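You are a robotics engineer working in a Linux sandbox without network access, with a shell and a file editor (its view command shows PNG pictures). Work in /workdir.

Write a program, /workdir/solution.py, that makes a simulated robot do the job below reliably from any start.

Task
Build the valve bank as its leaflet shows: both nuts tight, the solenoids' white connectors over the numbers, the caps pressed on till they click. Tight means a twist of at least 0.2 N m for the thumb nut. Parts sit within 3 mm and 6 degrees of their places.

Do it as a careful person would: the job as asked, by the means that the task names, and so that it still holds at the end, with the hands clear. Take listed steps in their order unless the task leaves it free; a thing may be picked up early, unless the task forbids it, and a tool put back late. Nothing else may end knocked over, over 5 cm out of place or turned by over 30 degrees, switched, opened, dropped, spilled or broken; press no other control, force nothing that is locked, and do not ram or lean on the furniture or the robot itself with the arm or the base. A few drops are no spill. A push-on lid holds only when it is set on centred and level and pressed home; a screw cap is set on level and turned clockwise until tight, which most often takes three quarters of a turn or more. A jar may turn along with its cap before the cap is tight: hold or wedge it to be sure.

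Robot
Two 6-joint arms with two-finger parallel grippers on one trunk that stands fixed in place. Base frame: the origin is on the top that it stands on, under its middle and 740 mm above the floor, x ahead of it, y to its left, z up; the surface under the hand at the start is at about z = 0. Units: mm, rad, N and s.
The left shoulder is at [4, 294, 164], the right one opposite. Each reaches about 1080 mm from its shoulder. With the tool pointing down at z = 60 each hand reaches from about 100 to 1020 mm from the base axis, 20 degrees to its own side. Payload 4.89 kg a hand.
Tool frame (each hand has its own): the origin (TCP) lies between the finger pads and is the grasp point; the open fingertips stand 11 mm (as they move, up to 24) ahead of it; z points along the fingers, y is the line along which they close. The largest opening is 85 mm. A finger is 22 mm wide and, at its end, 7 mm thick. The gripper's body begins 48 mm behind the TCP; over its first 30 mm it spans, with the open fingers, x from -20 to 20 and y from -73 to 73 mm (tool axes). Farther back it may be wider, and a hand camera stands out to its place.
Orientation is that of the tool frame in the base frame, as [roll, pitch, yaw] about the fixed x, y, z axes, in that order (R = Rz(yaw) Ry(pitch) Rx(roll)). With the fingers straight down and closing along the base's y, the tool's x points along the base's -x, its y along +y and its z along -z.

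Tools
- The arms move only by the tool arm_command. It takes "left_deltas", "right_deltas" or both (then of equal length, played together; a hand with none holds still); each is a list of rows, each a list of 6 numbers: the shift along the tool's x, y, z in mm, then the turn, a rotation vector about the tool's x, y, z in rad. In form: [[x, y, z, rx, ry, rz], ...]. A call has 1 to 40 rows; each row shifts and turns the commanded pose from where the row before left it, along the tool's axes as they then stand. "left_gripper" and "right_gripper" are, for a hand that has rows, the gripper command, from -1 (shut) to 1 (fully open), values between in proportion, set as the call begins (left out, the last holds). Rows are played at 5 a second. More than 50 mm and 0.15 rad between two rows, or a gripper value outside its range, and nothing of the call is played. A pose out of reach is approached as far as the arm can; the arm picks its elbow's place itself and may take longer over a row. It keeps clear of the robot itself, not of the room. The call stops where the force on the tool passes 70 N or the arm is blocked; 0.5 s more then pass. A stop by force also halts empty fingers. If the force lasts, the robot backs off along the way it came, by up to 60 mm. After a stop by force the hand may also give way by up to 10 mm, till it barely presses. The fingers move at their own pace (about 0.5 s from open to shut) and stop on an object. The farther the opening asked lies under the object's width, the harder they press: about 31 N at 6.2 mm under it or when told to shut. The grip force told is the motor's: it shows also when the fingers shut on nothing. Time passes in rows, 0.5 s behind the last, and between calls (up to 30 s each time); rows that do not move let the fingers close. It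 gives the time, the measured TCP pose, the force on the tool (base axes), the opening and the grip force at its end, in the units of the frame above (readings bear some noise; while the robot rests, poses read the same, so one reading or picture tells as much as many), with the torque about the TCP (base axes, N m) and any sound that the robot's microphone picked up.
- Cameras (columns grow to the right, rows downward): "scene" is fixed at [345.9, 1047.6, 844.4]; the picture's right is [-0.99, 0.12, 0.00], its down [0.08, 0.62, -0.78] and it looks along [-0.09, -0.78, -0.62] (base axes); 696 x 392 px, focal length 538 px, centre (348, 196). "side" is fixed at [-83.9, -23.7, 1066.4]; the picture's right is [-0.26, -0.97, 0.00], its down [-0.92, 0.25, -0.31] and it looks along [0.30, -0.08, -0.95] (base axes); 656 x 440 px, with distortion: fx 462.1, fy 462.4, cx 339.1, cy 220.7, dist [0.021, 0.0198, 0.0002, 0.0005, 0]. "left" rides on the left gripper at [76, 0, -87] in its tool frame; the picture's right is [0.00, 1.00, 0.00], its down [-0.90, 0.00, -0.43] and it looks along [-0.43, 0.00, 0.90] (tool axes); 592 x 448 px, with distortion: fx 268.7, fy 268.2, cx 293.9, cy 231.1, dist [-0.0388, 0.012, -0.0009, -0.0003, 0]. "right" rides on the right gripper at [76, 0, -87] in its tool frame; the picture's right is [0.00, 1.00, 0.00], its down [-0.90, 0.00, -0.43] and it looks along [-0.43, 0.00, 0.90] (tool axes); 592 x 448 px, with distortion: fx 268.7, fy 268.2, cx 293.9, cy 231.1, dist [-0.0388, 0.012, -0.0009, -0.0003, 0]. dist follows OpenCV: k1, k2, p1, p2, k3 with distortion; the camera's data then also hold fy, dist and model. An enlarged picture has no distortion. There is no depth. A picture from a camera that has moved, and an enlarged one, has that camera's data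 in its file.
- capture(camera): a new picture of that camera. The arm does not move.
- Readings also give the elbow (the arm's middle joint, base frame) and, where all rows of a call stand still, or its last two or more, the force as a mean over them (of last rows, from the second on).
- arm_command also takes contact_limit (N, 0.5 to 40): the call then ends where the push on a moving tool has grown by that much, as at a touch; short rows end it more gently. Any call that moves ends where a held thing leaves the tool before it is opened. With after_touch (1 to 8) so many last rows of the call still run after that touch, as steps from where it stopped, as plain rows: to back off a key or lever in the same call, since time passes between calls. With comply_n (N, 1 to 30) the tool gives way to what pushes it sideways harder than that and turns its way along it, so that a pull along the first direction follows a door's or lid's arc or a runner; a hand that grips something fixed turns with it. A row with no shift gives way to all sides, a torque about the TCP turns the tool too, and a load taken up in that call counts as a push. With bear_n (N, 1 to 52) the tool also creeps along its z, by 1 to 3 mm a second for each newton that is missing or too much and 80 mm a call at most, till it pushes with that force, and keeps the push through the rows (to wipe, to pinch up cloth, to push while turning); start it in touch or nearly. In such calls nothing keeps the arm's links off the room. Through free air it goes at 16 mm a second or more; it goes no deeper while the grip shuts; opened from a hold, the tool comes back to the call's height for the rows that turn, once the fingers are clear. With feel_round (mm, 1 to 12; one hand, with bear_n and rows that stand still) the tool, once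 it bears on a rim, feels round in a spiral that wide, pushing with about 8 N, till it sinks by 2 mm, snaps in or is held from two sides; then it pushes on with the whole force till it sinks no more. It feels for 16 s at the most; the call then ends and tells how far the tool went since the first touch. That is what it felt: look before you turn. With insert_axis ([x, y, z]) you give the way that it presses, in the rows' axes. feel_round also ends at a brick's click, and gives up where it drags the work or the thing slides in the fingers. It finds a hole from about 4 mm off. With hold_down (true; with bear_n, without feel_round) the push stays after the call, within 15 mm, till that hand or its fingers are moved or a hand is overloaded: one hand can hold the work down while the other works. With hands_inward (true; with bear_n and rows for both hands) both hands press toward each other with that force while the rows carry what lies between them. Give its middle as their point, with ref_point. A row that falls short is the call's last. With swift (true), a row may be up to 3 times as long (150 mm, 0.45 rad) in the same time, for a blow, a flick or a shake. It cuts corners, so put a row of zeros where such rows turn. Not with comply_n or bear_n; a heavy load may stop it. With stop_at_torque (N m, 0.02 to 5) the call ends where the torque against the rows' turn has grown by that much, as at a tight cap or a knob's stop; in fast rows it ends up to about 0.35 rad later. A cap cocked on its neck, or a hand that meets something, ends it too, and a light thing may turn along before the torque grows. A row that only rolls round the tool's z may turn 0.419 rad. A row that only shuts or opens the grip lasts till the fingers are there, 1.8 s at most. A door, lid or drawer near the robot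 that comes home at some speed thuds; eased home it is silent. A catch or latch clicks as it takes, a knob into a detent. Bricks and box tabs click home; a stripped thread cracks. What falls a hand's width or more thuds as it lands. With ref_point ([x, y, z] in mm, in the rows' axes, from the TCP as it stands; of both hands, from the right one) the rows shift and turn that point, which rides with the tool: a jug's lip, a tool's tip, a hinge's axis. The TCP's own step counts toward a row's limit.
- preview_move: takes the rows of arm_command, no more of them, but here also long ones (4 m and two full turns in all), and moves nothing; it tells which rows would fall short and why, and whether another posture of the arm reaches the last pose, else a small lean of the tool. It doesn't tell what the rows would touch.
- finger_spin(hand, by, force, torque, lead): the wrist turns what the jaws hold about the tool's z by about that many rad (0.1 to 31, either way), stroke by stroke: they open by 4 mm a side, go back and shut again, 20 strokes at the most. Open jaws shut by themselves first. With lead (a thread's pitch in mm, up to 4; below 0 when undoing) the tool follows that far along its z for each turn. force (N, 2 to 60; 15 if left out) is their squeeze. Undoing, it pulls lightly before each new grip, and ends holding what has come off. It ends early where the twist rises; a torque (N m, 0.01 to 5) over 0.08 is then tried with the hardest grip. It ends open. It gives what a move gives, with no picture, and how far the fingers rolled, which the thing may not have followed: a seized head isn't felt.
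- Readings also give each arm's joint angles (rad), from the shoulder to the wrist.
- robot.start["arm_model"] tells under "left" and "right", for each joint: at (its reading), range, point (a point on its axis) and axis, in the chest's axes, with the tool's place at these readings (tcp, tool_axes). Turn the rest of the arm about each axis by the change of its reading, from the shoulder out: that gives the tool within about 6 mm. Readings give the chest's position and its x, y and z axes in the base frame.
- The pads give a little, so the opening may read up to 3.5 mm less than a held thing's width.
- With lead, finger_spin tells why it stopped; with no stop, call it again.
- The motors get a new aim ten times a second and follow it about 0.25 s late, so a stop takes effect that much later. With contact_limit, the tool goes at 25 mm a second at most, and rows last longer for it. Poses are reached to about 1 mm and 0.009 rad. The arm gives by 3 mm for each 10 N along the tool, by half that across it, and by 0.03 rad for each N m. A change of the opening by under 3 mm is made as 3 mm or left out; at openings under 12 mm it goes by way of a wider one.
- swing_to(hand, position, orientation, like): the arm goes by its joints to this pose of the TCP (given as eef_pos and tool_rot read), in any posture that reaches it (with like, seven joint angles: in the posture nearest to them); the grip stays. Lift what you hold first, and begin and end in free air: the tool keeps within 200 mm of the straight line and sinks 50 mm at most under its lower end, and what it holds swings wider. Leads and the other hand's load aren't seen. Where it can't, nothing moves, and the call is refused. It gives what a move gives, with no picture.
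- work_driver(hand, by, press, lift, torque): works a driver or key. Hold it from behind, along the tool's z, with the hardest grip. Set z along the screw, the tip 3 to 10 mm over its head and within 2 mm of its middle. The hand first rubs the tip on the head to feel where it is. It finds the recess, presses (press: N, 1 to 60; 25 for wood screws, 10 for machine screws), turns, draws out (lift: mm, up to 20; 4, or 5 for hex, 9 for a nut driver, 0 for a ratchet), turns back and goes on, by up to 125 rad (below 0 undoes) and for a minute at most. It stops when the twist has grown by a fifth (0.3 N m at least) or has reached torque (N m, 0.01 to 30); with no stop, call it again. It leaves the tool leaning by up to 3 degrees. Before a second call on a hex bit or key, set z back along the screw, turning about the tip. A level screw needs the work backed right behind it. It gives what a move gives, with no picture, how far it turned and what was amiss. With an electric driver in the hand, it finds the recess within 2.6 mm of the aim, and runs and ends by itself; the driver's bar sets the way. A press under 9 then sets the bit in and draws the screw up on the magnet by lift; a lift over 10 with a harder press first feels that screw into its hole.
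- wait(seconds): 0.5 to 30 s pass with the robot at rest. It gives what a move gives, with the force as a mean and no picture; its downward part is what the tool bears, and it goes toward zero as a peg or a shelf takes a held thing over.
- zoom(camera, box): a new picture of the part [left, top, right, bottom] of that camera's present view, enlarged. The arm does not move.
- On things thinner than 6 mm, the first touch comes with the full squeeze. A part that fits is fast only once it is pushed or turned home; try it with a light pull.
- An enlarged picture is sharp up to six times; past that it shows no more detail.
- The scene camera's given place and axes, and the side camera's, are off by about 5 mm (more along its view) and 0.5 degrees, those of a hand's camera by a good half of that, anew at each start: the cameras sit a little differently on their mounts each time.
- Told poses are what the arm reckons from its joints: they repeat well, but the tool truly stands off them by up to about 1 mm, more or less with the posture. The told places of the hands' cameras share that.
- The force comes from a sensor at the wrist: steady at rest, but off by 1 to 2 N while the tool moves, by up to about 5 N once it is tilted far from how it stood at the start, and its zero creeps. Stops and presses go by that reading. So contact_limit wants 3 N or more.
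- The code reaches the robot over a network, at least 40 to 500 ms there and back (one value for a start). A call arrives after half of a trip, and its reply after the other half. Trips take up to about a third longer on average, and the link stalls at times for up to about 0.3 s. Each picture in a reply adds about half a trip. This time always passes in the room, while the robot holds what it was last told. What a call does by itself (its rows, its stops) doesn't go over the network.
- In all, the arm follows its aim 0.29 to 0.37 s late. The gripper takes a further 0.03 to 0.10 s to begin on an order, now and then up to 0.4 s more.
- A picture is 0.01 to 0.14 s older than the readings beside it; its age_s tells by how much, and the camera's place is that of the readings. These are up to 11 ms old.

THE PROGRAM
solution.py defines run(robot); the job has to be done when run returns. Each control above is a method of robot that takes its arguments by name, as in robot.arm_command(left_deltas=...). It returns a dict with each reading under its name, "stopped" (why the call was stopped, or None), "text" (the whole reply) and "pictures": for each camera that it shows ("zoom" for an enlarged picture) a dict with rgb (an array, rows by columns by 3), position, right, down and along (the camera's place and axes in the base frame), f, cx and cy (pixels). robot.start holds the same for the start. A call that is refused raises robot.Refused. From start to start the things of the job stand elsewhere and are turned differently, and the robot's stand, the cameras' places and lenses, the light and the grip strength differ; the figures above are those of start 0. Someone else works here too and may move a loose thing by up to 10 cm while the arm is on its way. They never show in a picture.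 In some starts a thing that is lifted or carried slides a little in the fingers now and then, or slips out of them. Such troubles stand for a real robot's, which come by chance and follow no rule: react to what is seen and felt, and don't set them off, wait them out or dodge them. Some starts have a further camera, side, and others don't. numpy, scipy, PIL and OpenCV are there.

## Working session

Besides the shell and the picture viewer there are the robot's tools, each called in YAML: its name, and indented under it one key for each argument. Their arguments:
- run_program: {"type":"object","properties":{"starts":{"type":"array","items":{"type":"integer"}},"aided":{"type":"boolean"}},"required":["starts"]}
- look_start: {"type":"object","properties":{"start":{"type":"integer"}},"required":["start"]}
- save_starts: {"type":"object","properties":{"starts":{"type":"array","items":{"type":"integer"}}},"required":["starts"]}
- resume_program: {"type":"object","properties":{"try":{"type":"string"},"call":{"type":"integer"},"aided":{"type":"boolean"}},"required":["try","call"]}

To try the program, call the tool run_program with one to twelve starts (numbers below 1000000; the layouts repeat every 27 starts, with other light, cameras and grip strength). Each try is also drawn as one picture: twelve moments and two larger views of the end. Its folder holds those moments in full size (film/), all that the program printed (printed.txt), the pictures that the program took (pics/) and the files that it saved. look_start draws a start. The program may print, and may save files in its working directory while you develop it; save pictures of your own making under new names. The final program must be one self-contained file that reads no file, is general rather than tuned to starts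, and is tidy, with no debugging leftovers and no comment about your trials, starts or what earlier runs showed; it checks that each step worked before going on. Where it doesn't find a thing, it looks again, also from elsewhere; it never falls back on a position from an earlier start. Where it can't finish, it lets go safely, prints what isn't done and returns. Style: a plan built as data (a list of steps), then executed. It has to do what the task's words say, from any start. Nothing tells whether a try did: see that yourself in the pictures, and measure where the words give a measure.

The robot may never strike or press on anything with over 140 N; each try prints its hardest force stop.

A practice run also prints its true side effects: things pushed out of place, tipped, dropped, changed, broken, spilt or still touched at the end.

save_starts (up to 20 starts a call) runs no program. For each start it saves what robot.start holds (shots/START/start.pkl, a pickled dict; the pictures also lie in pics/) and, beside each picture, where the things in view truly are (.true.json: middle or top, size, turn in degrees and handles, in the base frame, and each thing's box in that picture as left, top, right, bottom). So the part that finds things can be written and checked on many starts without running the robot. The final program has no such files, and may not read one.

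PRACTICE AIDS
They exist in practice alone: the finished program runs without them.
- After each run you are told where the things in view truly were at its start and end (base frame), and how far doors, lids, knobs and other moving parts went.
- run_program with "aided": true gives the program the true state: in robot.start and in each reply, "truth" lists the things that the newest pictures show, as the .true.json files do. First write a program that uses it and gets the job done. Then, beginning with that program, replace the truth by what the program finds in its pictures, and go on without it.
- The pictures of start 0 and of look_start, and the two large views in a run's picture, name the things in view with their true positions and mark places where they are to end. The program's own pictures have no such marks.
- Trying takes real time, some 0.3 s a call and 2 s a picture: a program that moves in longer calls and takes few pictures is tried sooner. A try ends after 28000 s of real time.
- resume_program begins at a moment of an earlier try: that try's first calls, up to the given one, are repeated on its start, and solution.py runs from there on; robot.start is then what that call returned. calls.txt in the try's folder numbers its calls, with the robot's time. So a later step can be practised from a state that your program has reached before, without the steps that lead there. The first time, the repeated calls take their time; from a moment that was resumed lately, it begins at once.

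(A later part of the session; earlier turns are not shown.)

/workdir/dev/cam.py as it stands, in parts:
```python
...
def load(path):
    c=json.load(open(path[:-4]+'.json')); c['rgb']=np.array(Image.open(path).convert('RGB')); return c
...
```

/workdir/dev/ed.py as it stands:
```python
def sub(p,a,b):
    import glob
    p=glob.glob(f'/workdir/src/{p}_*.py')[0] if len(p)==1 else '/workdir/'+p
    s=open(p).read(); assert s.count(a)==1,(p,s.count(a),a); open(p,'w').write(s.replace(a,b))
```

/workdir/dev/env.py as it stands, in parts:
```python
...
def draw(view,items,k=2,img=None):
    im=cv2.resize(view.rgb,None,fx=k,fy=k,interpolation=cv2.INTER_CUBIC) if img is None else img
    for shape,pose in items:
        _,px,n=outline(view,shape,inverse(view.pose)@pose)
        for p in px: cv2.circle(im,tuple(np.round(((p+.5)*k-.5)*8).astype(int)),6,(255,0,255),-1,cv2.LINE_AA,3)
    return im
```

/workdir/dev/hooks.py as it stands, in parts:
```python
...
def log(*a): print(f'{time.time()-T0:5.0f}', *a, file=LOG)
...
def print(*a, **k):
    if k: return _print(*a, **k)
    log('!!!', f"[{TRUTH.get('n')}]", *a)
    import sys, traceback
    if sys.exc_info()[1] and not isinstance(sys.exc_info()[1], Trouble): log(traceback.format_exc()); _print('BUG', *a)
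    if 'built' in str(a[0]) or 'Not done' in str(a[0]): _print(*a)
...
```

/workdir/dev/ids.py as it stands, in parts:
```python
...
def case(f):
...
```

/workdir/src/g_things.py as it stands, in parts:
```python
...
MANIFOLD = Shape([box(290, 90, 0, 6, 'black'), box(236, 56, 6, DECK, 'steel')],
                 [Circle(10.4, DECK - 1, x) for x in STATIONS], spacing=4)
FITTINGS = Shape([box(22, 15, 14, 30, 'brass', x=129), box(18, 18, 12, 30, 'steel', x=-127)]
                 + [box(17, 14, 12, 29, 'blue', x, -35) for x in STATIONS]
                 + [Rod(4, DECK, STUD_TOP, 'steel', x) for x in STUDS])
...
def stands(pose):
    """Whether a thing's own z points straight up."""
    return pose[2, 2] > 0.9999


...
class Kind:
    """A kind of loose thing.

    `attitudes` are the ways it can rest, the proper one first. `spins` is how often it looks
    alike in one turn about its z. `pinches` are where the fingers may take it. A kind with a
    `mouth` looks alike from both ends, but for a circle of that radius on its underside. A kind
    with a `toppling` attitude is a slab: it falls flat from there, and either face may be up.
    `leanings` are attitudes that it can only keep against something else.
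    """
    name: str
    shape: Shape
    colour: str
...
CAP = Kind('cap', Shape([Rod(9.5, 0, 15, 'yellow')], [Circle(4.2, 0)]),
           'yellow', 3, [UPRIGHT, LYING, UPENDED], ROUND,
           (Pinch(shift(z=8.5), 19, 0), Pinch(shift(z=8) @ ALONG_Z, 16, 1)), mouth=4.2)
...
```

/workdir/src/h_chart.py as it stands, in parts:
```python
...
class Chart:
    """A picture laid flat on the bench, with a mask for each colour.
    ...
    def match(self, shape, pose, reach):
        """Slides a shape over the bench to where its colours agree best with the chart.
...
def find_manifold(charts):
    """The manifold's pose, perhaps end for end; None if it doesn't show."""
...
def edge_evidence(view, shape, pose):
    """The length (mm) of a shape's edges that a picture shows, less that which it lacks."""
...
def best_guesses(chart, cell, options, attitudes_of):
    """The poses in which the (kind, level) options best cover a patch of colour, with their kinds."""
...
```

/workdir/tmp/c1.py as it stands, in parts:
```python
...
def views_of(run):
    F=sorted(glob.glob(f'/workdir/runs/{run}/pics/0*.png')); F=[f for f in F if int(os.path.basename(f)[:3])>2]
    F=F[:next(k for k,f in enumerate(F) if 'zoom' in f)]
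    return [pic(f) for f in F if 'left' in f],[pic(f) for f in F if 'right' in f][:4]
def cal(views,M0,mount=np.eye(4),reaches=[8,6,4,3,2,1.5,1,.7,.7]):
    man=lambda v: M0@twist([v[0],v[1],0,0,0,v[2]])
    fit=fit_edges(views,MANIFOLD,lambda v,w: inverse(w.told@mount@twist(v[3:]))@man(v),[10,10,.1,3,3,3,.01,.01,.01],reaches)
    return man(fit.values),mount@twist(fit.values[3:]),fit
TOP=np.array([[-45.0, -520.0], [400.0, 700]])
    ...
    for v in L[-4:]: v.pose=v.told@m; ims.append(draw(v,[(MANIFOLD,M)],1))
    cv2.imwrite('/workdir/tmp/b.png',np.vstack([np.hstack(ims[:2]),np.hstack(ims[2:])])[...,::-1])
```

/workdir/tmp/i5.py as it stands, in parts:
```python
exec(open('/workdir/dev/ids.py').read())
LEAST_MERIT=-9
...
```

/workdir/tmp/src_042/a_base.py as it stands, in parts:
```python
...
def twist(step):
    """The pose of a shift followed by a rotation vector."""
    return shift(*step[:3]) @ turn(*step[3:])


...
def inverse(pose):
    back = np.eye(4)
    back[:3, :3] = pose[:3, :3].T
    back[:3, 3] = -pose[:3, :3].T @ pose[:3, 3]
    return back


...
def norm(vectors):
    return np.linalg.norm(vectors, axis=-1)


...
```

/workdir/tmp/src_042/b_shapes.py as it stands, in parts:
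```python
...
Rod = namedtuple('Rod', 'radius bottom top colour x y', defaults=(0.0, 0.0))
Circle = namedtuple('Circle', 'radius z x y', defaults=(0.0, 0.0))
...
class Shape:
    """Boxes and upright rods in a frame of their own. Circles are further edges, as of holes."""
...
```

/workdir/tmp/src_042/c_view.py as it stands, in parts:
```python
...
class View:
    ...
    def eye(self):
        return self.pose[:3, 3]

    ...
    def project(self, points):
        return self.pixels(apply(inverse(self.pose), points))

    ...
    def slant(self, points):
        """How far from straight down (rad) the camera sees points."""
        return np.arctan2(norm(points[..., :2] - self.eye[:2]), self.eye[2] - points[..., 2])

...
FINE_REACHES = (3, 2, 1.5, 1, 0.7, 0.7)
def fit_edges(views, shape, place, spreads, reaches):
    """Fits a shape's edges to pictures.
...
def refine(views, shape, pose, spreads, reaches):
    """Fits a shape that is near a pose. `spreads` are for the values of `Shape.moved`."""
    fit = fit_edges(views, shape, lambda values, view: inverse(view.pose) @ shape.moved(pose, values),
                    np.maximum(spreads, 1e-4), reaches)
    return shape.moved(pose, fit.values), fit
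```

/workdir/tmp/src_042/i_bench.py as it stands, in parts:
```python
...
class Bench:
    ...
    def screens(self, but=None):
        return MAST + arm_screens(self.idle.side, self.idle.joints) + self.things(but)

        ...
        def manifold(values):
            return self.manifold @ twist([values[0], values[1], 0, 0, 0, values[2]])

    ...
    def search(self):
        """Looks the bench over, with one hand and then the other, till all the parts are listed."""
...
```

```bash
cd /workdir; python3 - <<'E'
import sys; sys.path.insert(0,'dev')
from ed import sub
sub('c','''def fit_edges(views, shape, place, spreads, reaches):''','''def fit_edges(views, shape, place, spreads, reaches, start=0.0):''')
sub('c','''    at zero and are expected within `spreads`. Edges''','''    at `start` and are expected within `spreads`. Edges''')
sub('c','''np.zeros(len(spreads)), 0.0, 0
''','''np.zeros(len(spreads)) + start, 0.0, 0
''')
sub('i','''        fit = fit_edges([*earlier, *views], MANIFOLD,
                        lambda values, view: inverse(view.told @ twist(values[3:])) @ manifold(values),
                        [10, 10, 0.1, 3, 3, 3, 0.01, 0.01, 0.01], [8, 6, 4, 3, 2, 1.5, 1, 0.7, 0.7])
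''','''        def fitted(start):
            return fit_edges([*earlier, *views], MANIFOLD,
                             lambda values, view: inverse(view.told @ twist(values[3:])) @ manifold(values),
                             [10, 10, 0.1, 3, 3, 3, 0.01, 0.01, 0.01], 2 * (8, 6, 4, *FINE_REACHES), start)

        fit = max(map(fitted, [0, *6 * np.eye(2, 9), *-6 * np.eye(2, 9)]), key=attrgetter('support'))
''')
E
cat > tmp/c3.py <<'E'
A=__import__('sys').argv[1:]; __import__('sys').argv[1:]=[]
exec(open('/workdir/tmp/c1.py').read())
def cal2(views,M0):
    man=lambda v: M0@twist([v[0],v[1],0,0,0,v[2]])
    F=[fit_edges(views,MANIFOLD,lambda v,w: inverse(w.told@twist(v[3:]))@man(v),[10,10,.1,3,3,3,.01,.01,.01],2*(8,6,4,*FINE_REACHES),s) for s in [0,*6*np.eye(2,9),*-6*np.eye(2,9)]]
    fit=max(F,key=attrgetter('support'))
    return man(fit.values),twist(fit.values[3:]),fit,sum(norm(f.values[:2]-fit.values[:2])<.5 for f in F)
for d in sorted(sum([glob.glob(f'/workdir/runs/{a}_start*') for a in A],[])):
    run=os.path.basename(d)
    try: L,R=views_of(run); M0=find_manifold([Chart(v,TOP) for v in L[:-4]])
    except Exception as e: print(run,'skip',e); continue
    for v in L[-4:]+R: v.screens.append((FITTINGS,M0))
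    M,m,f,n=cal2(L,M0); Mo=cal(L,M0)[0]; M2,m2,f2,n2=cal2(R,M); Mo2=cal(R,M)[0]
    if min(n,n2)<5 or norm(Mo-M).max()>.3 or norm(Mo2-M2).max()>.3 or min(f.support,f2.support)<.8 or norm(M[:2,3]-M2[:2,3])>3.2:
        print(run,M0[:2,3].round(),M[:2,3].round(1),'%.2f'%f.support,n,'old %.1f'%norm(Mo[:2,3]-M[:2,3]),'|',M2[:2,3].round(1),'%.2f'%f2.support,n2,'old %.1f'%norm(Mo2[:2,3]-M2[:2,3]),flush=True)
print('end')
E
(timeout 570 python3 tmp/c3.py 037 043 > tmp/o0.txt 2>&1 &); timeout 570 python3 tmp/c3.py 038 033 > tmp/o1.txt 2>&1; sleep 20; cat tmp/o0.txt tmp/o1.txt
```

```text
037_start137 [250.  -6.] [252.7  -3.9] 0.88 5 old 0.0 | [254.5  -3.5] 0.86 4 old 0.0
037_start149 [207.  -3.] [204.6  -2.8] 0.83 5 old 0.0 | [203.4  -2. ] 0.84 4 old 0.0
037_start151 [ 258. -104.] [ 253.9 -104.3] 0.92 5 old 0.0 | [ 254.4 -103.2] 0.87 3 old 0.0
037_start154 [261.  -4.] [254.7  -2.6] 0.91 4 old 0.0 | [253.3  -3. ] 0.87 5 old 0.0
043_start11 [247.  -2.] [253.3  -3.2] 0.89 4 old 0.0 | [254.7  -3.4] 0.87 5 old 0.0
043_start16 [ 257. -102.] [ 254.6 -102.2] 0.89 5 old 0.0 | [ 254.1 -104.3] 0.84 4 old 0.0
043_start24 [ 260. -105.] [ 254.3 -101.6] 0.91 4 old 0.0 | [ 253.7 -103.9] 0.82 4 old 0.0
043_start8 [256.  -9.] [252.7  -2.4] 0.87 4 old 0.0 | [253.7  -4.2] 0.87 5 old 0.0
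end
033_start109 [256.  -6.] [253.6  -5.1] 0.90 5 old 0.0 | [254.3  -3. ] 0.83 4 old 0.0
033_start117 [ 252. -101.] [ 252.6 -101.2] 0.87 5 old 0.0 | [ 252.9 -103.4] 0.83 4 old 0.0
038_start162 [211. -51.] [205.  -52.4] 0.88 4 old 0.0 | [204.5 -52.5] 0.85 5 old 0.0
038_start163 [257.  -9.] [254.2  -4.2] 0.90 4 old 0.0 | [254.5  -3.3] 0.84 5 old 0.0
038_start168 [ 257. -106.] [ 254.7 -104.5] 0.86 5 old 0.0 | [ 253.6 -103.3] 0.85 4 old 0.0
038_start169 [254.  -6.] [252.1  -3.4] 0.87 5 old 0.0 | [254.4  -3.2] 0.86 4 old 0.0
038_start174 [208.  41.] [204.7  46.2] 0.88 4 old 0.0 | [204.5  47.6] 0.86 5 old 0.0
end
```

```bash
cd /workdir; cat > tmp/i6.py <<'E'
exec(open('/workdir/dev/ids.py').read())
ims=[]
for f in sys.argv[1:]:
    c,cell,opts,t=case('runs/'+f+'.pkl'); G=best_guesses(c,cell,[(CAP,0)],attrgetter('attitudes')); most=G[0][0].agreed
    out=[]
    for g,k in G[:6]:
        pose,fit=refine([c.view],k.shape,g.pose,(3,3,0,0,0,.15),(3,2,1.5,1)); gg=c.match(k.shape,pose,0); e=edge_evidence(c.view,k.shape,pose)/np.sqrt(most)/10
        out.append(f'[up {pose[2,2]:.0f} a {gg.agreed/most:.2f} e {e:.2f} s {fit.support:.2f}]')
        if len(out)<=3:
            px=c.view.project(pose[:3,3]).astype(int)*3; ims.append(draw(c.view,[(k.shape,pose)],3)[px[1]-180:px[1]+180,px[0]-180:px[0]+180])
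    print(f,t[3],'slant %.2f'%c.view.slant(t[1]),*out)
cv2.imwrite('/workdir/tmp/b.png',np.vstack([np.hstack(ims[i:i+3]) for i in range(0,len(ims),3)])[...,::-1])
E
python3 tmp/i6.py 043_start1/id273 043_start8/id289 043_start8/id291; sed -n 1,135p src/b_shapes.py | grep -v "^$" | sed -n 1,120p
```

```text
043_start1/id273 90 slant 0.61 [up 0 a 1.00 e 0.18 s 0.92] [up -0 a 1.00 e 0.07 s 0.69] [up 1 a 0.98 e 0.20 s 0.78] [up -1 a 0.98 e 0.09 s 0.58] [up 0 a 0.82 e 0.02 s 0.54] [up 0 a 0.78 e 0.01 s 0.51]
043_start8/id289 90 slant 0.61 [up 0 a 1.00 e 0.24 s 1.00] [up -0 a 1.00 e 0.15 s 0.70] [up 1 a 0.98 e 0.23 s 0.78] [up -1 a 0.99 e 0.22 s 0.65] [up 0 a 0.82 e 0.04 s 0.37] [up 0 a 0.77 e 0.16 s 0.48]
043_start8/id291 90 slant 0.60 [up 0 a 1.00 e 0.24 s 0.92] [up -0 a 1.00 e 0.20 s 0.70] [up -0 a 0.88 e 0.10 s 0.42] [up 0 a 0.87 e 0.12 s 0.35] [up 1 a 0.87 e 0.04 s 0.27] [up -1 a 0.86 e 0.02 s 0.28]
# ---------------------------------------------------------------- shapes
Box = namedtuple('Box', 'low high colour')
Rod = namedtuple('Rod', 'radius bottom top colour x y', defaults=(0.0, 0.0))
Circle = namedtuple('Circle', 'radius z x y', defaults=(0.0, 0.0))
def box(length, width, bottom, top, colour, x=0.0, y=0.0):
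    return Box(np.array([x - length / 2, y - width / 2, bottom]),
               np.array([x + length / 2, y + width / 2, top]), colour)
def ring(radius, z, x, y, count):
    """Points on a level circle, and its tangents there."""
    angle = np.arange(count) * 2 * PI / count
    c, s = np.cos(angle), np.sin(angle)
    return np.c_[x + radius * c, y + radius * s, np.full(count, z)], np.c_[-s, c, 0 * c]
def line(start, end, spacing):
    """Points on a straight edge, its corners left out, and its direction there."""
    start, end = np.asarray(start, float), np.asarray(end, float)
    length = norm(end - start)
    count = max(2, int(length / spacing))
    share = (np.arange(count)[:, None] + 1) / (count + 1)
    return start + share * (end - start), np.tile((end - start) / length, (count, 1))
def hull_points(solid):
    if isinstance(solid, Box):
        return np.array(list(itertools.product(*zip(solid.low, solid.high))))
    return np.vstack([ring(solid.radius, z, solid.x, solid.y, 16)[0]
                      for z in (solid.bottom, solid.top)])
def blocks(solid, points, eye):
    """Which of the points the solid hides from the eye."""
    skin = 0.25
    way = eye - points
    way = np.where(np.abs(way) < 1e-9, 1e-9, way)
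    if isinstance(solid, Box):
        a, b = (solid.low + skin - points) / way, (solid.high - skin - points) / way
        enter, leave = np.minimum(a, b).max(1), np.maximum(a, b).min(1)
    else:
        a = (solid.bottom + skin - points[:, 2]) / way[:, 2]
        b = (solid.top - skin - points[:, 2]) / way[:, 2]
        out, flat = points[:, :2] - [solid.x, solid.y], way[:, :2]
        square = (flat ** 2).sum(1)
        middle = -(out * flat).sum(1) / square
        spread = middle ** 2 - ((out ** 2).sum(1) - (solid.radius - skin) ** 2) / square
        half = np.where(spread > 0, np.sqrt(np.abs(spread)), -1.0)
        enter = np.maximum(np.minimum(a, b), middle - half)
        leave = np.minimum(np.maximum(a, b), middle + half)
    return (enter < leave) & (leave > 0) & (enter < 1)
def solid_gap(solid, points):
    """How far the points lie outside the solid; below zero inside it."""
    if isinstance(solid, Box):
        over = np.maximum(solid.low - points, points - solid.high)
    else:
        z = points[..., 2]
        over = np.stack([norm(points[..., :2] - [solid.x, solid.y]) - solid.radius,
                         np.maximum(solid.bottom - z, z - solid.top)], -1)
    return norm(np.maximum(over, 0)) + np.minimum(over.max(-1), 0)
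class Shape:
    """Boxes and upright rods in a frame of their own. Circles are further edges, as of holes."""
    def __init__(self, solids, circles=(), spacing=2.0):
        self.solids, self.circles, self.spacing = list(solids), list(circles), spacing
        self.hulls = [hull_points(solid) for solid in self.solids]
        self.corners = np.vstack(self.hulls)
        self.middle = (self.corners.min(0) + self.corners.max(0)) / 2
        self.radius = norm(self.corners - self.middle).max()
    @cached_property
    def creases(self):
        pieces = [self._circle(circle.radius, circle.z, circle) for circle in self.circles]
        for solid, corners in zip(self.solids, self.hulls):
            if isinstance(solid, Rod):
                pieces += [self._circle(solid.radius, z, solid) for z in (solid.bottom, solid.top)]
            else:
                pieces += [line(a, b, self.spacing) for a, b in itertools.combinations(corners, 2)
                           if (a != b).sum() == 1]
        return pieces
    @cached_property
    def skin(self):
        """Points all over its outside."""
        edges = [points[::6] for points, _ in self.creases[len(self.circles):]]
        return np.vstack([self.corners[::1 + len(self.corners) // 40], *edges])
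    def _circle(self, radius, z, where):
        return ring(radius, z, where.x, where.y, int(max(24, 2 * PI * radius / self.spacing)))
    def bottom(self, pose):
        return (self.corners @ pose[2, :3]).min() + pose[2, 3]
    def moved(self, pose, values):
        """A pose, shifted and turned along the base's axes; a turn leaves its bottom as high as it was."""
        middle = shift(*apply(pose, self.middle))
        turned = middle @ turn(*values[3:]) @ inverse(middle) @ pose
        return shift(*values[:2], values[2] + self.bottom(pose) - self.bottom(turned)) @ turned
    def gap(self, points):
        return np.min([solid_gap(solid, points) for solid in self.solids], axis=0)
    def hides(self, points, eye):
        return np.any([blocks(solid, points, eye) for solid in self.solids], axis=0)
    def far_to_near(self, eye):
        """The solids' numbers, in an order in which later ones hide earlier ones."""
        low = np.array([hull.min(0) for hull in self.hulls])
        high = np.array([hull.max(0) for hull in self.hulls])
        before = (((low[:, None] >= high) & (eye > high)) | ((high[:, None] <= low) & (eye < low))).any(2)
        return np.argsort(before.sum(1) - before.sum(0))
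    def edges(self, eye):
        """The creases and outlines that are seen from the eye: points and tangents."""
        pieces = list(self.creases)
        for rod in self.solids:
            if isinstance(rod, Rod):
                out = eye[:2] - [rod.x, rod.y]
                if norm(out) > rod.radius * 1.5:
                    for sign in (-1, 1):
                        angle = np.arctan2(out[1], out[0]) + sign * np.arccos(rod.radius / norm(out))
                        x, y = rod.x + rod.radius * np.cos(angle), rod.y + rod.radius * np.sin(angle)
                        pieces.append(line([x, y, rod.bottom], [x, y, rod.top], self.spacing))
        points, tangents = (np.vstack(part) for part in zip(*pieces))
        seen = ~self.hides(points, eye)
        return points[seen], tangents[seen]
```

View /workdir/tmp/b.png

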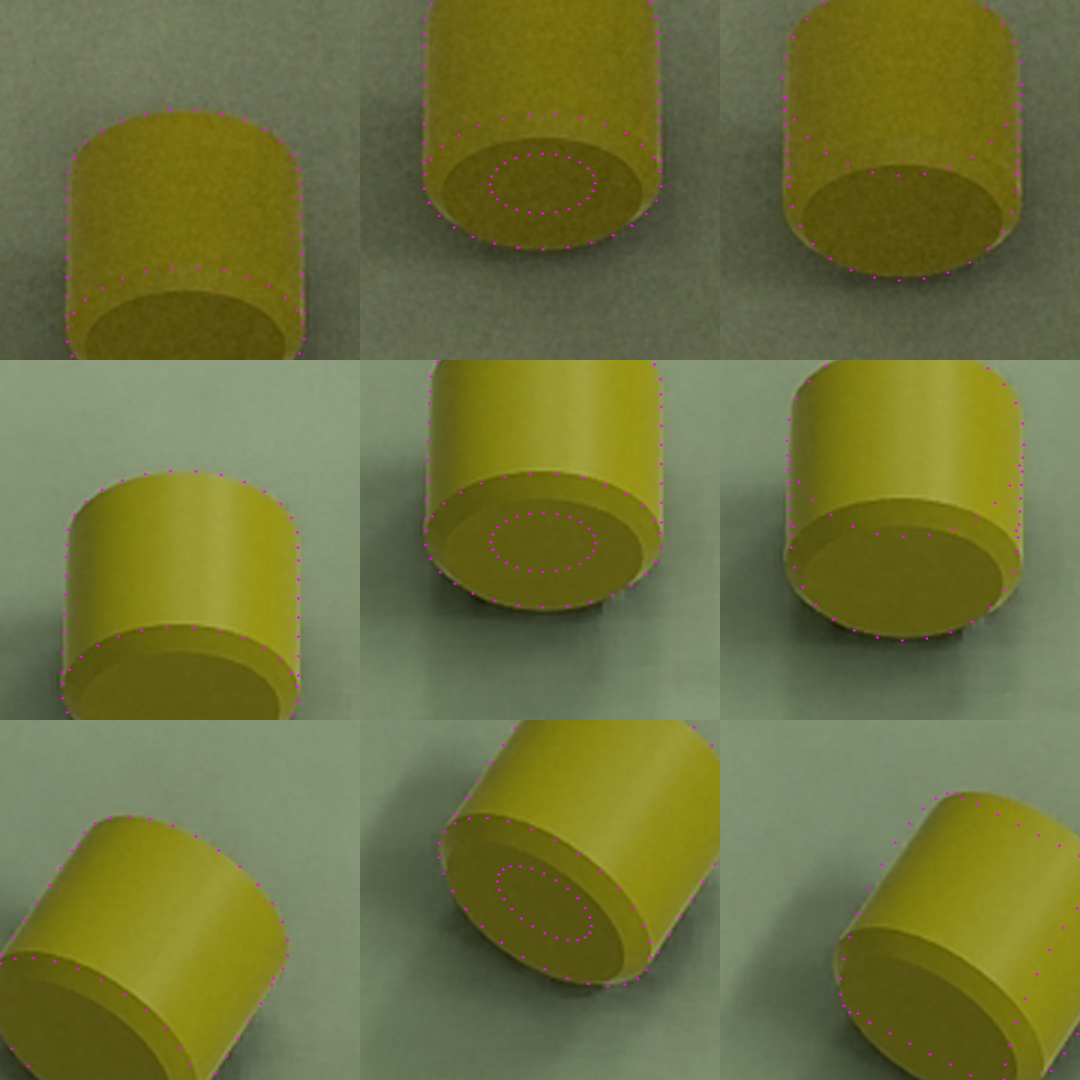

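```bash
cd /workdir; cat > tmp/i7.py <<'E'
exec(open('/workdir/dev/ids.py').read())
import copy
SH={'old':CAP.shape,'a':Shape([Rod(9.5,0,14.5,'yellow')],[Circle(4.2,0),Circle(8,16)]),'b':Shape([Rod(9.5,0,14.5,'yellow'),Rod(8,14.5,16,'yellow')],[Circle(4.2,0)]),
    'c':Shape([Rod(9.5,0,15,'yellow')],[Circle(4.2,0),Circle(8,16)])}
F=[]
for f in sorted(glob.glob('runs/043_start*/log.txt')):
    n=0
    for l in open(f):
        m=re.search(r' id (\d+) brass.*-> \(.cap',l)
        if m and n<34: F.append(f[:-7]+'id%03d.pkl'%int(m[1])); n+=1
R=[]
for f in F[int(sys.argv[1])::2]:
    c,cell,opts,t=case(f)
    if not t or t[0]!='cap' or t[1][2]>12 or 10<t[3]<80 or 100<t[3]<170: continue
    row=[t[3],c.view.slant(t[1]),c.eye[2]]
    for n,sh in SH.items():
        K=copy.copy(CAP); K.shape=sh
        G=best_guesses(c,cell,[(K,0)],attrgetter('attitudes')); most=G[0][0].agreed; best={True:-9,False:-9}
        for g,k in G[:6]:
            pose,fit=refine([c.view],sh,g.pose,(3,3,0,0,0,.15),(3,2,1.5,1)); s=c.match(sh,pose,0).agreed/most+edge_evidence(c.view,sh,pose)/np.sqrt(most)/10+.04*stands(pose)
            ok=(abs(pose[2,2])>.5)==(abs(t[3]-90)>45); best[ok]=max(best[ok],s)
        row.append(best[True]-best[False])
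    R.append(row)
np.save(f'tmp/i7_{sys.argv[1]}.npy',R)
E
(timeout 570 python3 tmp/i7.py 0 &); timeout 570 python3 tmp/i7.py 1; sleep 15; python3 - <<'E'
import numpy as np
np.set_printoptions(precision=2,suppress=True)
R=np.vstack([np.load(f'/workdir/tmp/i7_{k}.npy') for k in (0,1)])
for name,m in (('up',R[:,0]<10),('lying',abs(R[:,0]-90)<10),('upended',R[:,0]>170)):
    for far in (0,1):
        x=R[m&((R[:,2]>330)==far)]
        if len(x): print(name,'far' if far else 'near',len(x),'wrong',(x[:,3:]<0).sum(0),'min',x[:,3:].min(0),'p10',np.percentile(x[:,3:],10,axis=0))
E
```

```text
up near 58 wrong [0 0 0 0] min [0.23 0.3  0.26 0.24] p10 [0.28 0.34 0.3  0.3 ]
up far 70 wrong [0 0 0 0] min [0.07 0.08 0.02 0.07] p10 [0.1  0.13 0.1  0.12]
lying near 61 wrong [17  0  5  3] min [-0.05  0.   -0.05 -0.03] p10 [-0.04  0.03  0.02  0.03]
lying far 16 wrong [0 0 0 0] min [0.06 0.17 0.19 0.19] p10 [0.16 0.23 0.23 0.23]
upended near 8 wrong [0 0 0 0] min [0.13 0.11 0.11 0.09] p10 [0.13 0.11 0.13 0.09]
upended far 8 wrong [0 0 0 0] min [0.19 0.14 0.17 0.16] p10 [0.2  0.14 0.18 0.17]
```

```bash
cd /workdir && wc -l src/* && cat src/g_things.py
```

```text
    89 src/a_base.py
   135 src/b_shapes.py
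   151 src/c_view.py
    89 src/d_kin.py
   169 src/e_room.py
   192 src/f_arm.py
   162 src/g_things.py
   334 src/h_chart.py
   296 src/i_bench.py
   206 src/j_grips.py
   180 src/k_handling.py
   259 src/l_job.py
  2262 total


# ---------------------------------------------------------------- the things of the job

STATIONS, STUDS = (-52.0, 0.0, 52.0), (-100.0, 100.0)
DECK, BAR_TOP, STUD_TOP, STEM_TOP = 45.0, 57.7, 66.0, 99.0

# The manifold's x runs from station 1 to station 3; its numbers and ports are on its -y side.
MANIFOLD = Shape([box(290, 90, 0, 6, 'black'), box(236, 56, 6, DECK, 'steel')],
                 [Circle(10.4, DECK - 1, x) for x in STATIONS], spacing=4)
FITTINGS = Shape([box(22, 15, 14, 30, 'brass', x=129), box(18, 18, 12, 30, 'steel', x=-127)]
                 + [box(17, 14, 12, 29, 'blue', x, -35) for x in STATIONS]
                 + [Rod(4, DECK, STUD_TOP, 'steel', x) for x in STUDS])

# The leaflet's x runs along its foot, its y up the sheet. Two of its pictures are landmarks:
# the cap, and the bank from above, onto which ABOVE_PANEL maps the manifold's frame.
LEAFLET_SLOPE = shift(z=6) @ turn(x=PI / 3)
ABOVE_PANEL = shift(150.5, 64) @ np.diag([0.314, 0.314, 0, 1])
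LEAFLET = Shape([box(420, 300, -3, 0, 'white', y=150), box(91, 28, 0, 0.3, 'black', 150.5, 64),
                 box(21, 24, 0, 0.3, 'yellow', -14.5, 124.5)], spacing=5)
LEAFLET_STAND = Shape([box(426, 304, -200, 1, 'any', y=150)])
CARTON_HEIGHT, CARTON_DEPTH = 135.0, 260.0


# A pinch closes along the y of its frame; the less it costs, the better it holds.
Pinch = namedtuple('Pinch', 'frame width cost')
ALONG_X, ALONG_Z = turn(z=PI / 2), turn(x=PI / 2)
ROUND = 24


def stands(pose):
    """Whether a thing's own z points straight up."""
    return pose[2, 2] > 0.9999


@dataclass(eq=False)
class Kind:
    """A kind of loose thing.

    `attitudes` are the ways it can rest, the proper one first. `spins` is how often it looks
    alike in one turn about its z. `pinches` are where the fingers may take it. A kind with a
    `mouth` looks alike from both ends, but for a circle of that radius on its underside. A kind
    with a `toppling` attitude is a slab: it falls flat from there, and either face may be up.
    `leanings` are attitudes that it can only keep against something else.
    """
    name: str
    shape: Shape
    colour: str
    count: int
    attitudes: list
    spins: int
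    pinches: tuple = ()
    mouth: float = None
    toppling: np.ndarray = None
    leanings: tuple = ()

    def resting(self, attitude):
        """The pose in which it rests so on the origin."""
        middle = apply(attitude, self.shape.middle)
        return shift(-middle[0], -middle[1], -apply(attitude, self.shape.corners)[:, 2].min()) @ attitude

    def plain(self, pose):
        """A pose as `identify` gives it: a slab face up, a round thing without spin about its axis."""
        if self.toppling is not None:
            return max(self.twins(pose), key=lambda twin: twin[2, 2] + twin[2, 1])
        if self.spins != ROUND:
            return pose
        axis = pose[:3, 2]
        yaw = np.arctan2(axis[1], axis[0]) if abs(axis[2]) < 0.9999 else 0.0
        return shift(*pose[:3, 3]) @ turn(z=yaw) @ turn(y=np.arccos(np.clip(axis[2], -1, 1)))

    def left_alone(self, pose):
        """The pose in which it comes to rest when it is let go in the open."""
        if self.toppling is not None and np.allclose(pose[2, :3], self.toppling[2, :3]):
            foot = shift(*min(self.shape.corners, key=pose[2, :3].dot))
            pose = pose @ foot @ inverse(self.toppling) @ inverse(foot)
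        return self.plain(pose)

    def turned_over(self, pose, toward):
        """A pose turned end for end, resting as low, and with the same outline seen from a direction."""
        bulk = max(self.shape.hulls, key=lambda hull: np.ptp(hull, axis=0).prod())
        over = self.plain(pose @ shift(z=2 * bulk[:, 2].mean()) @ turn(y=PI))
        return shift(*toward / toward[2] * (self.shape.bottom(pose) - self.shape.bottom(over))) @ over

    def alike(self, pose):
        """The poses, turned about the upright, that cannot be told from this one."""
        spins = self.spins if abs(pose[2, 2]) > 0.9999 else 1
        return [pose @ turn(z=2 * PI * k / spins) for k in range(spins)]

    def twins(self, pose):
        """The poses that are alike, and for a slab those in which it is turned over as well."""
        if self.toppling is None:
            return self.alike(pose)
        middle = shift(*self.shape.middle)
        return [pose] + [pose @ middle @ turn(*PI * axis) @ inverse(middle) for axis in np.eye(3)]


@dataclass(eq=False)
class Part:
    """A loose thing; `merit` is how well it was recognised."""
    kind: Kind
    pose: np.ndarray
    merit: float = 1.0

    @property
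    def middle(self):
        return apply(self.pose, self.kind.shape.middle)

    @property
    def corners(self):
        return apply(self.pose, self.kind.shape.corners)

    @property
    def thing(self):
        return self.kind.shape, self.pose

    @property
    def frame(self):
        """Points that frame it in a picture, with some room round it."""
        return np.vstack([self.corners + 6 * way for way in np.r_[np.eye(3), -np.eye(3)]])

    def refit(self, view, across, up=0.0):
        """Its pose as a close picture shows it, expected within so many mm; and the fit."""
        spin = 0.06 * (len(self.kind.alike(self.pose)) < ROUND)
        return refine([view], self.kind.shape, self.pose, (across, across, up, 0, 0, spin), FINE_REACHES)


UPRIGHT, UPENDED, LYING = np.eye(4), turn(y=PI), turn(y=PI / 2)
TILTED, ON_EDGE = turn(x=1.14), turn(x=PI / 2)
REST_HEIGHT = 14.0
CARTRIDGE = Kind('cartridge', Shape([Rod(10, 0, 23, 'brass'), Rod(14, 23, 27, 'brass'),
                                     Rod(6, 27, 66.5, 'steel'), Rod(4, 66.5, 75.7, 'steel')],
                                    [Circle(10, 5.4), Circle(2.6, 77)]),
                 'brass', 3, [UPRIGHT, turn(y=1.765), turn(y=1.4), LYING], ROUND,
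                 (Pinch(shift(z=35.5), 12, 0), Pinch(shift(z=43), 12, 1.5), Pinch(shift(z=54), 12, 4),
                  Pinch(shift(z=25), 28, 5), Pinch(shift(z=38.5) @ ALONG_Z, 77, 5)),
                 leanings=tuple(turn(y=tilt) for tilt in (0.4, 0.6, 0.8, 1.0, 1.2)))
BAR_HOLES = [(6.4, x) for x in STATIONS] + [(4.2, x) for x in STUDS]
BAR = Kind('clamp bar', Shape([box(232, 36, 0, 8, 'blue')],
                              [Circle(radius, z, x) for radius, x in BAR_HOLES for z in (0, 8)], spacing=3),
           'blue', 1, [UPRIGHT, TILTED, ON_EDGE], 2,
           tuple(Pinch(shift(x) @ frame, width, abs(x) / 8) for x in range(-78, 79, 26)
                 for frame, width in ((shift(z=4), 36), (shift(0, 8, 4) @ ALONG_Z, 8))), toppling=TILTED)
NUT = Kind('thumb nut', Shape([Rod(8, 0, 6.4, 'brass'), Rod(12.4, 6.4, 17, 'brass'), Rod(11.7, 17, 18, 'brass')],
                              [Circle(4.25, 18), Circle(5.1, 0)]),
           'brass', 2, [UPRIGHT, turn(y=0.925), LYING, UPENDED], ROUND,
           (Pinch(shift(z=12), 25, 0), Pinch(shift(z=9) @ ALONG_Z, 18, 1)), mouth=5.1)
CAP = Kind('cap', Shape([Rod(9.5, 0, 15, 'yellow')], [Circle(4.2, 0)]),
           'yellow', 3, [UPRIGHT, LYING, UPENDED], ROUND,
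           (Pinch(shift(z=8.5), 19, 0), Pinch(shift(z=8) @ ALONG_Z, 16, 1)), mouth=4.2)
SOLENOIDS = [Kind(f'{colour} solenoid',
                  Shape([box(30, 34, 0, 32, colour), box(20, 12, 6, 25, 'white', y=-23)],
                        [Circle(6.5, 32), Circle(6.5, 0)]),
                  colour, 1, [UPRIGHT, LYING, turn(x=-PI / 2), turn(x=PI / 2)], 1,
                  (Pinch(shift(0, -6, 16), 46, 1.5), Pinch(shift(z=16) @ ALONG_Z, 32, 1),
                   *(Pinch(shift(0, y, 16) @ ALONG_X, 30, abs(y) / 4) for y in (0, 11, -11))), mouth=7.7)
             for colour in ('red', 'black', 'green')]
RACK = Kind('rack', Shape([box(170, 48, 0, 20, 'tan')], spacing=4), 'tan', 1, [UPRIGHT], 2)
BAR_REST = Kind('bar rest', Shape([box(12, 60, 0, REST_HEIGHT, 'tan', x) for x in (-75, 75)]
                                  + [box(138, 16, 0, 7, 'tan')], spacing=4), 'tan', 1, [UPRIGHT], 2)
PARTS = [BAR, CARTRIDGE, NUT, CAP, *SOLENOIDS]
KINDS = [BAR, RACK, BAR_REST, *PARTS[1:]]
```

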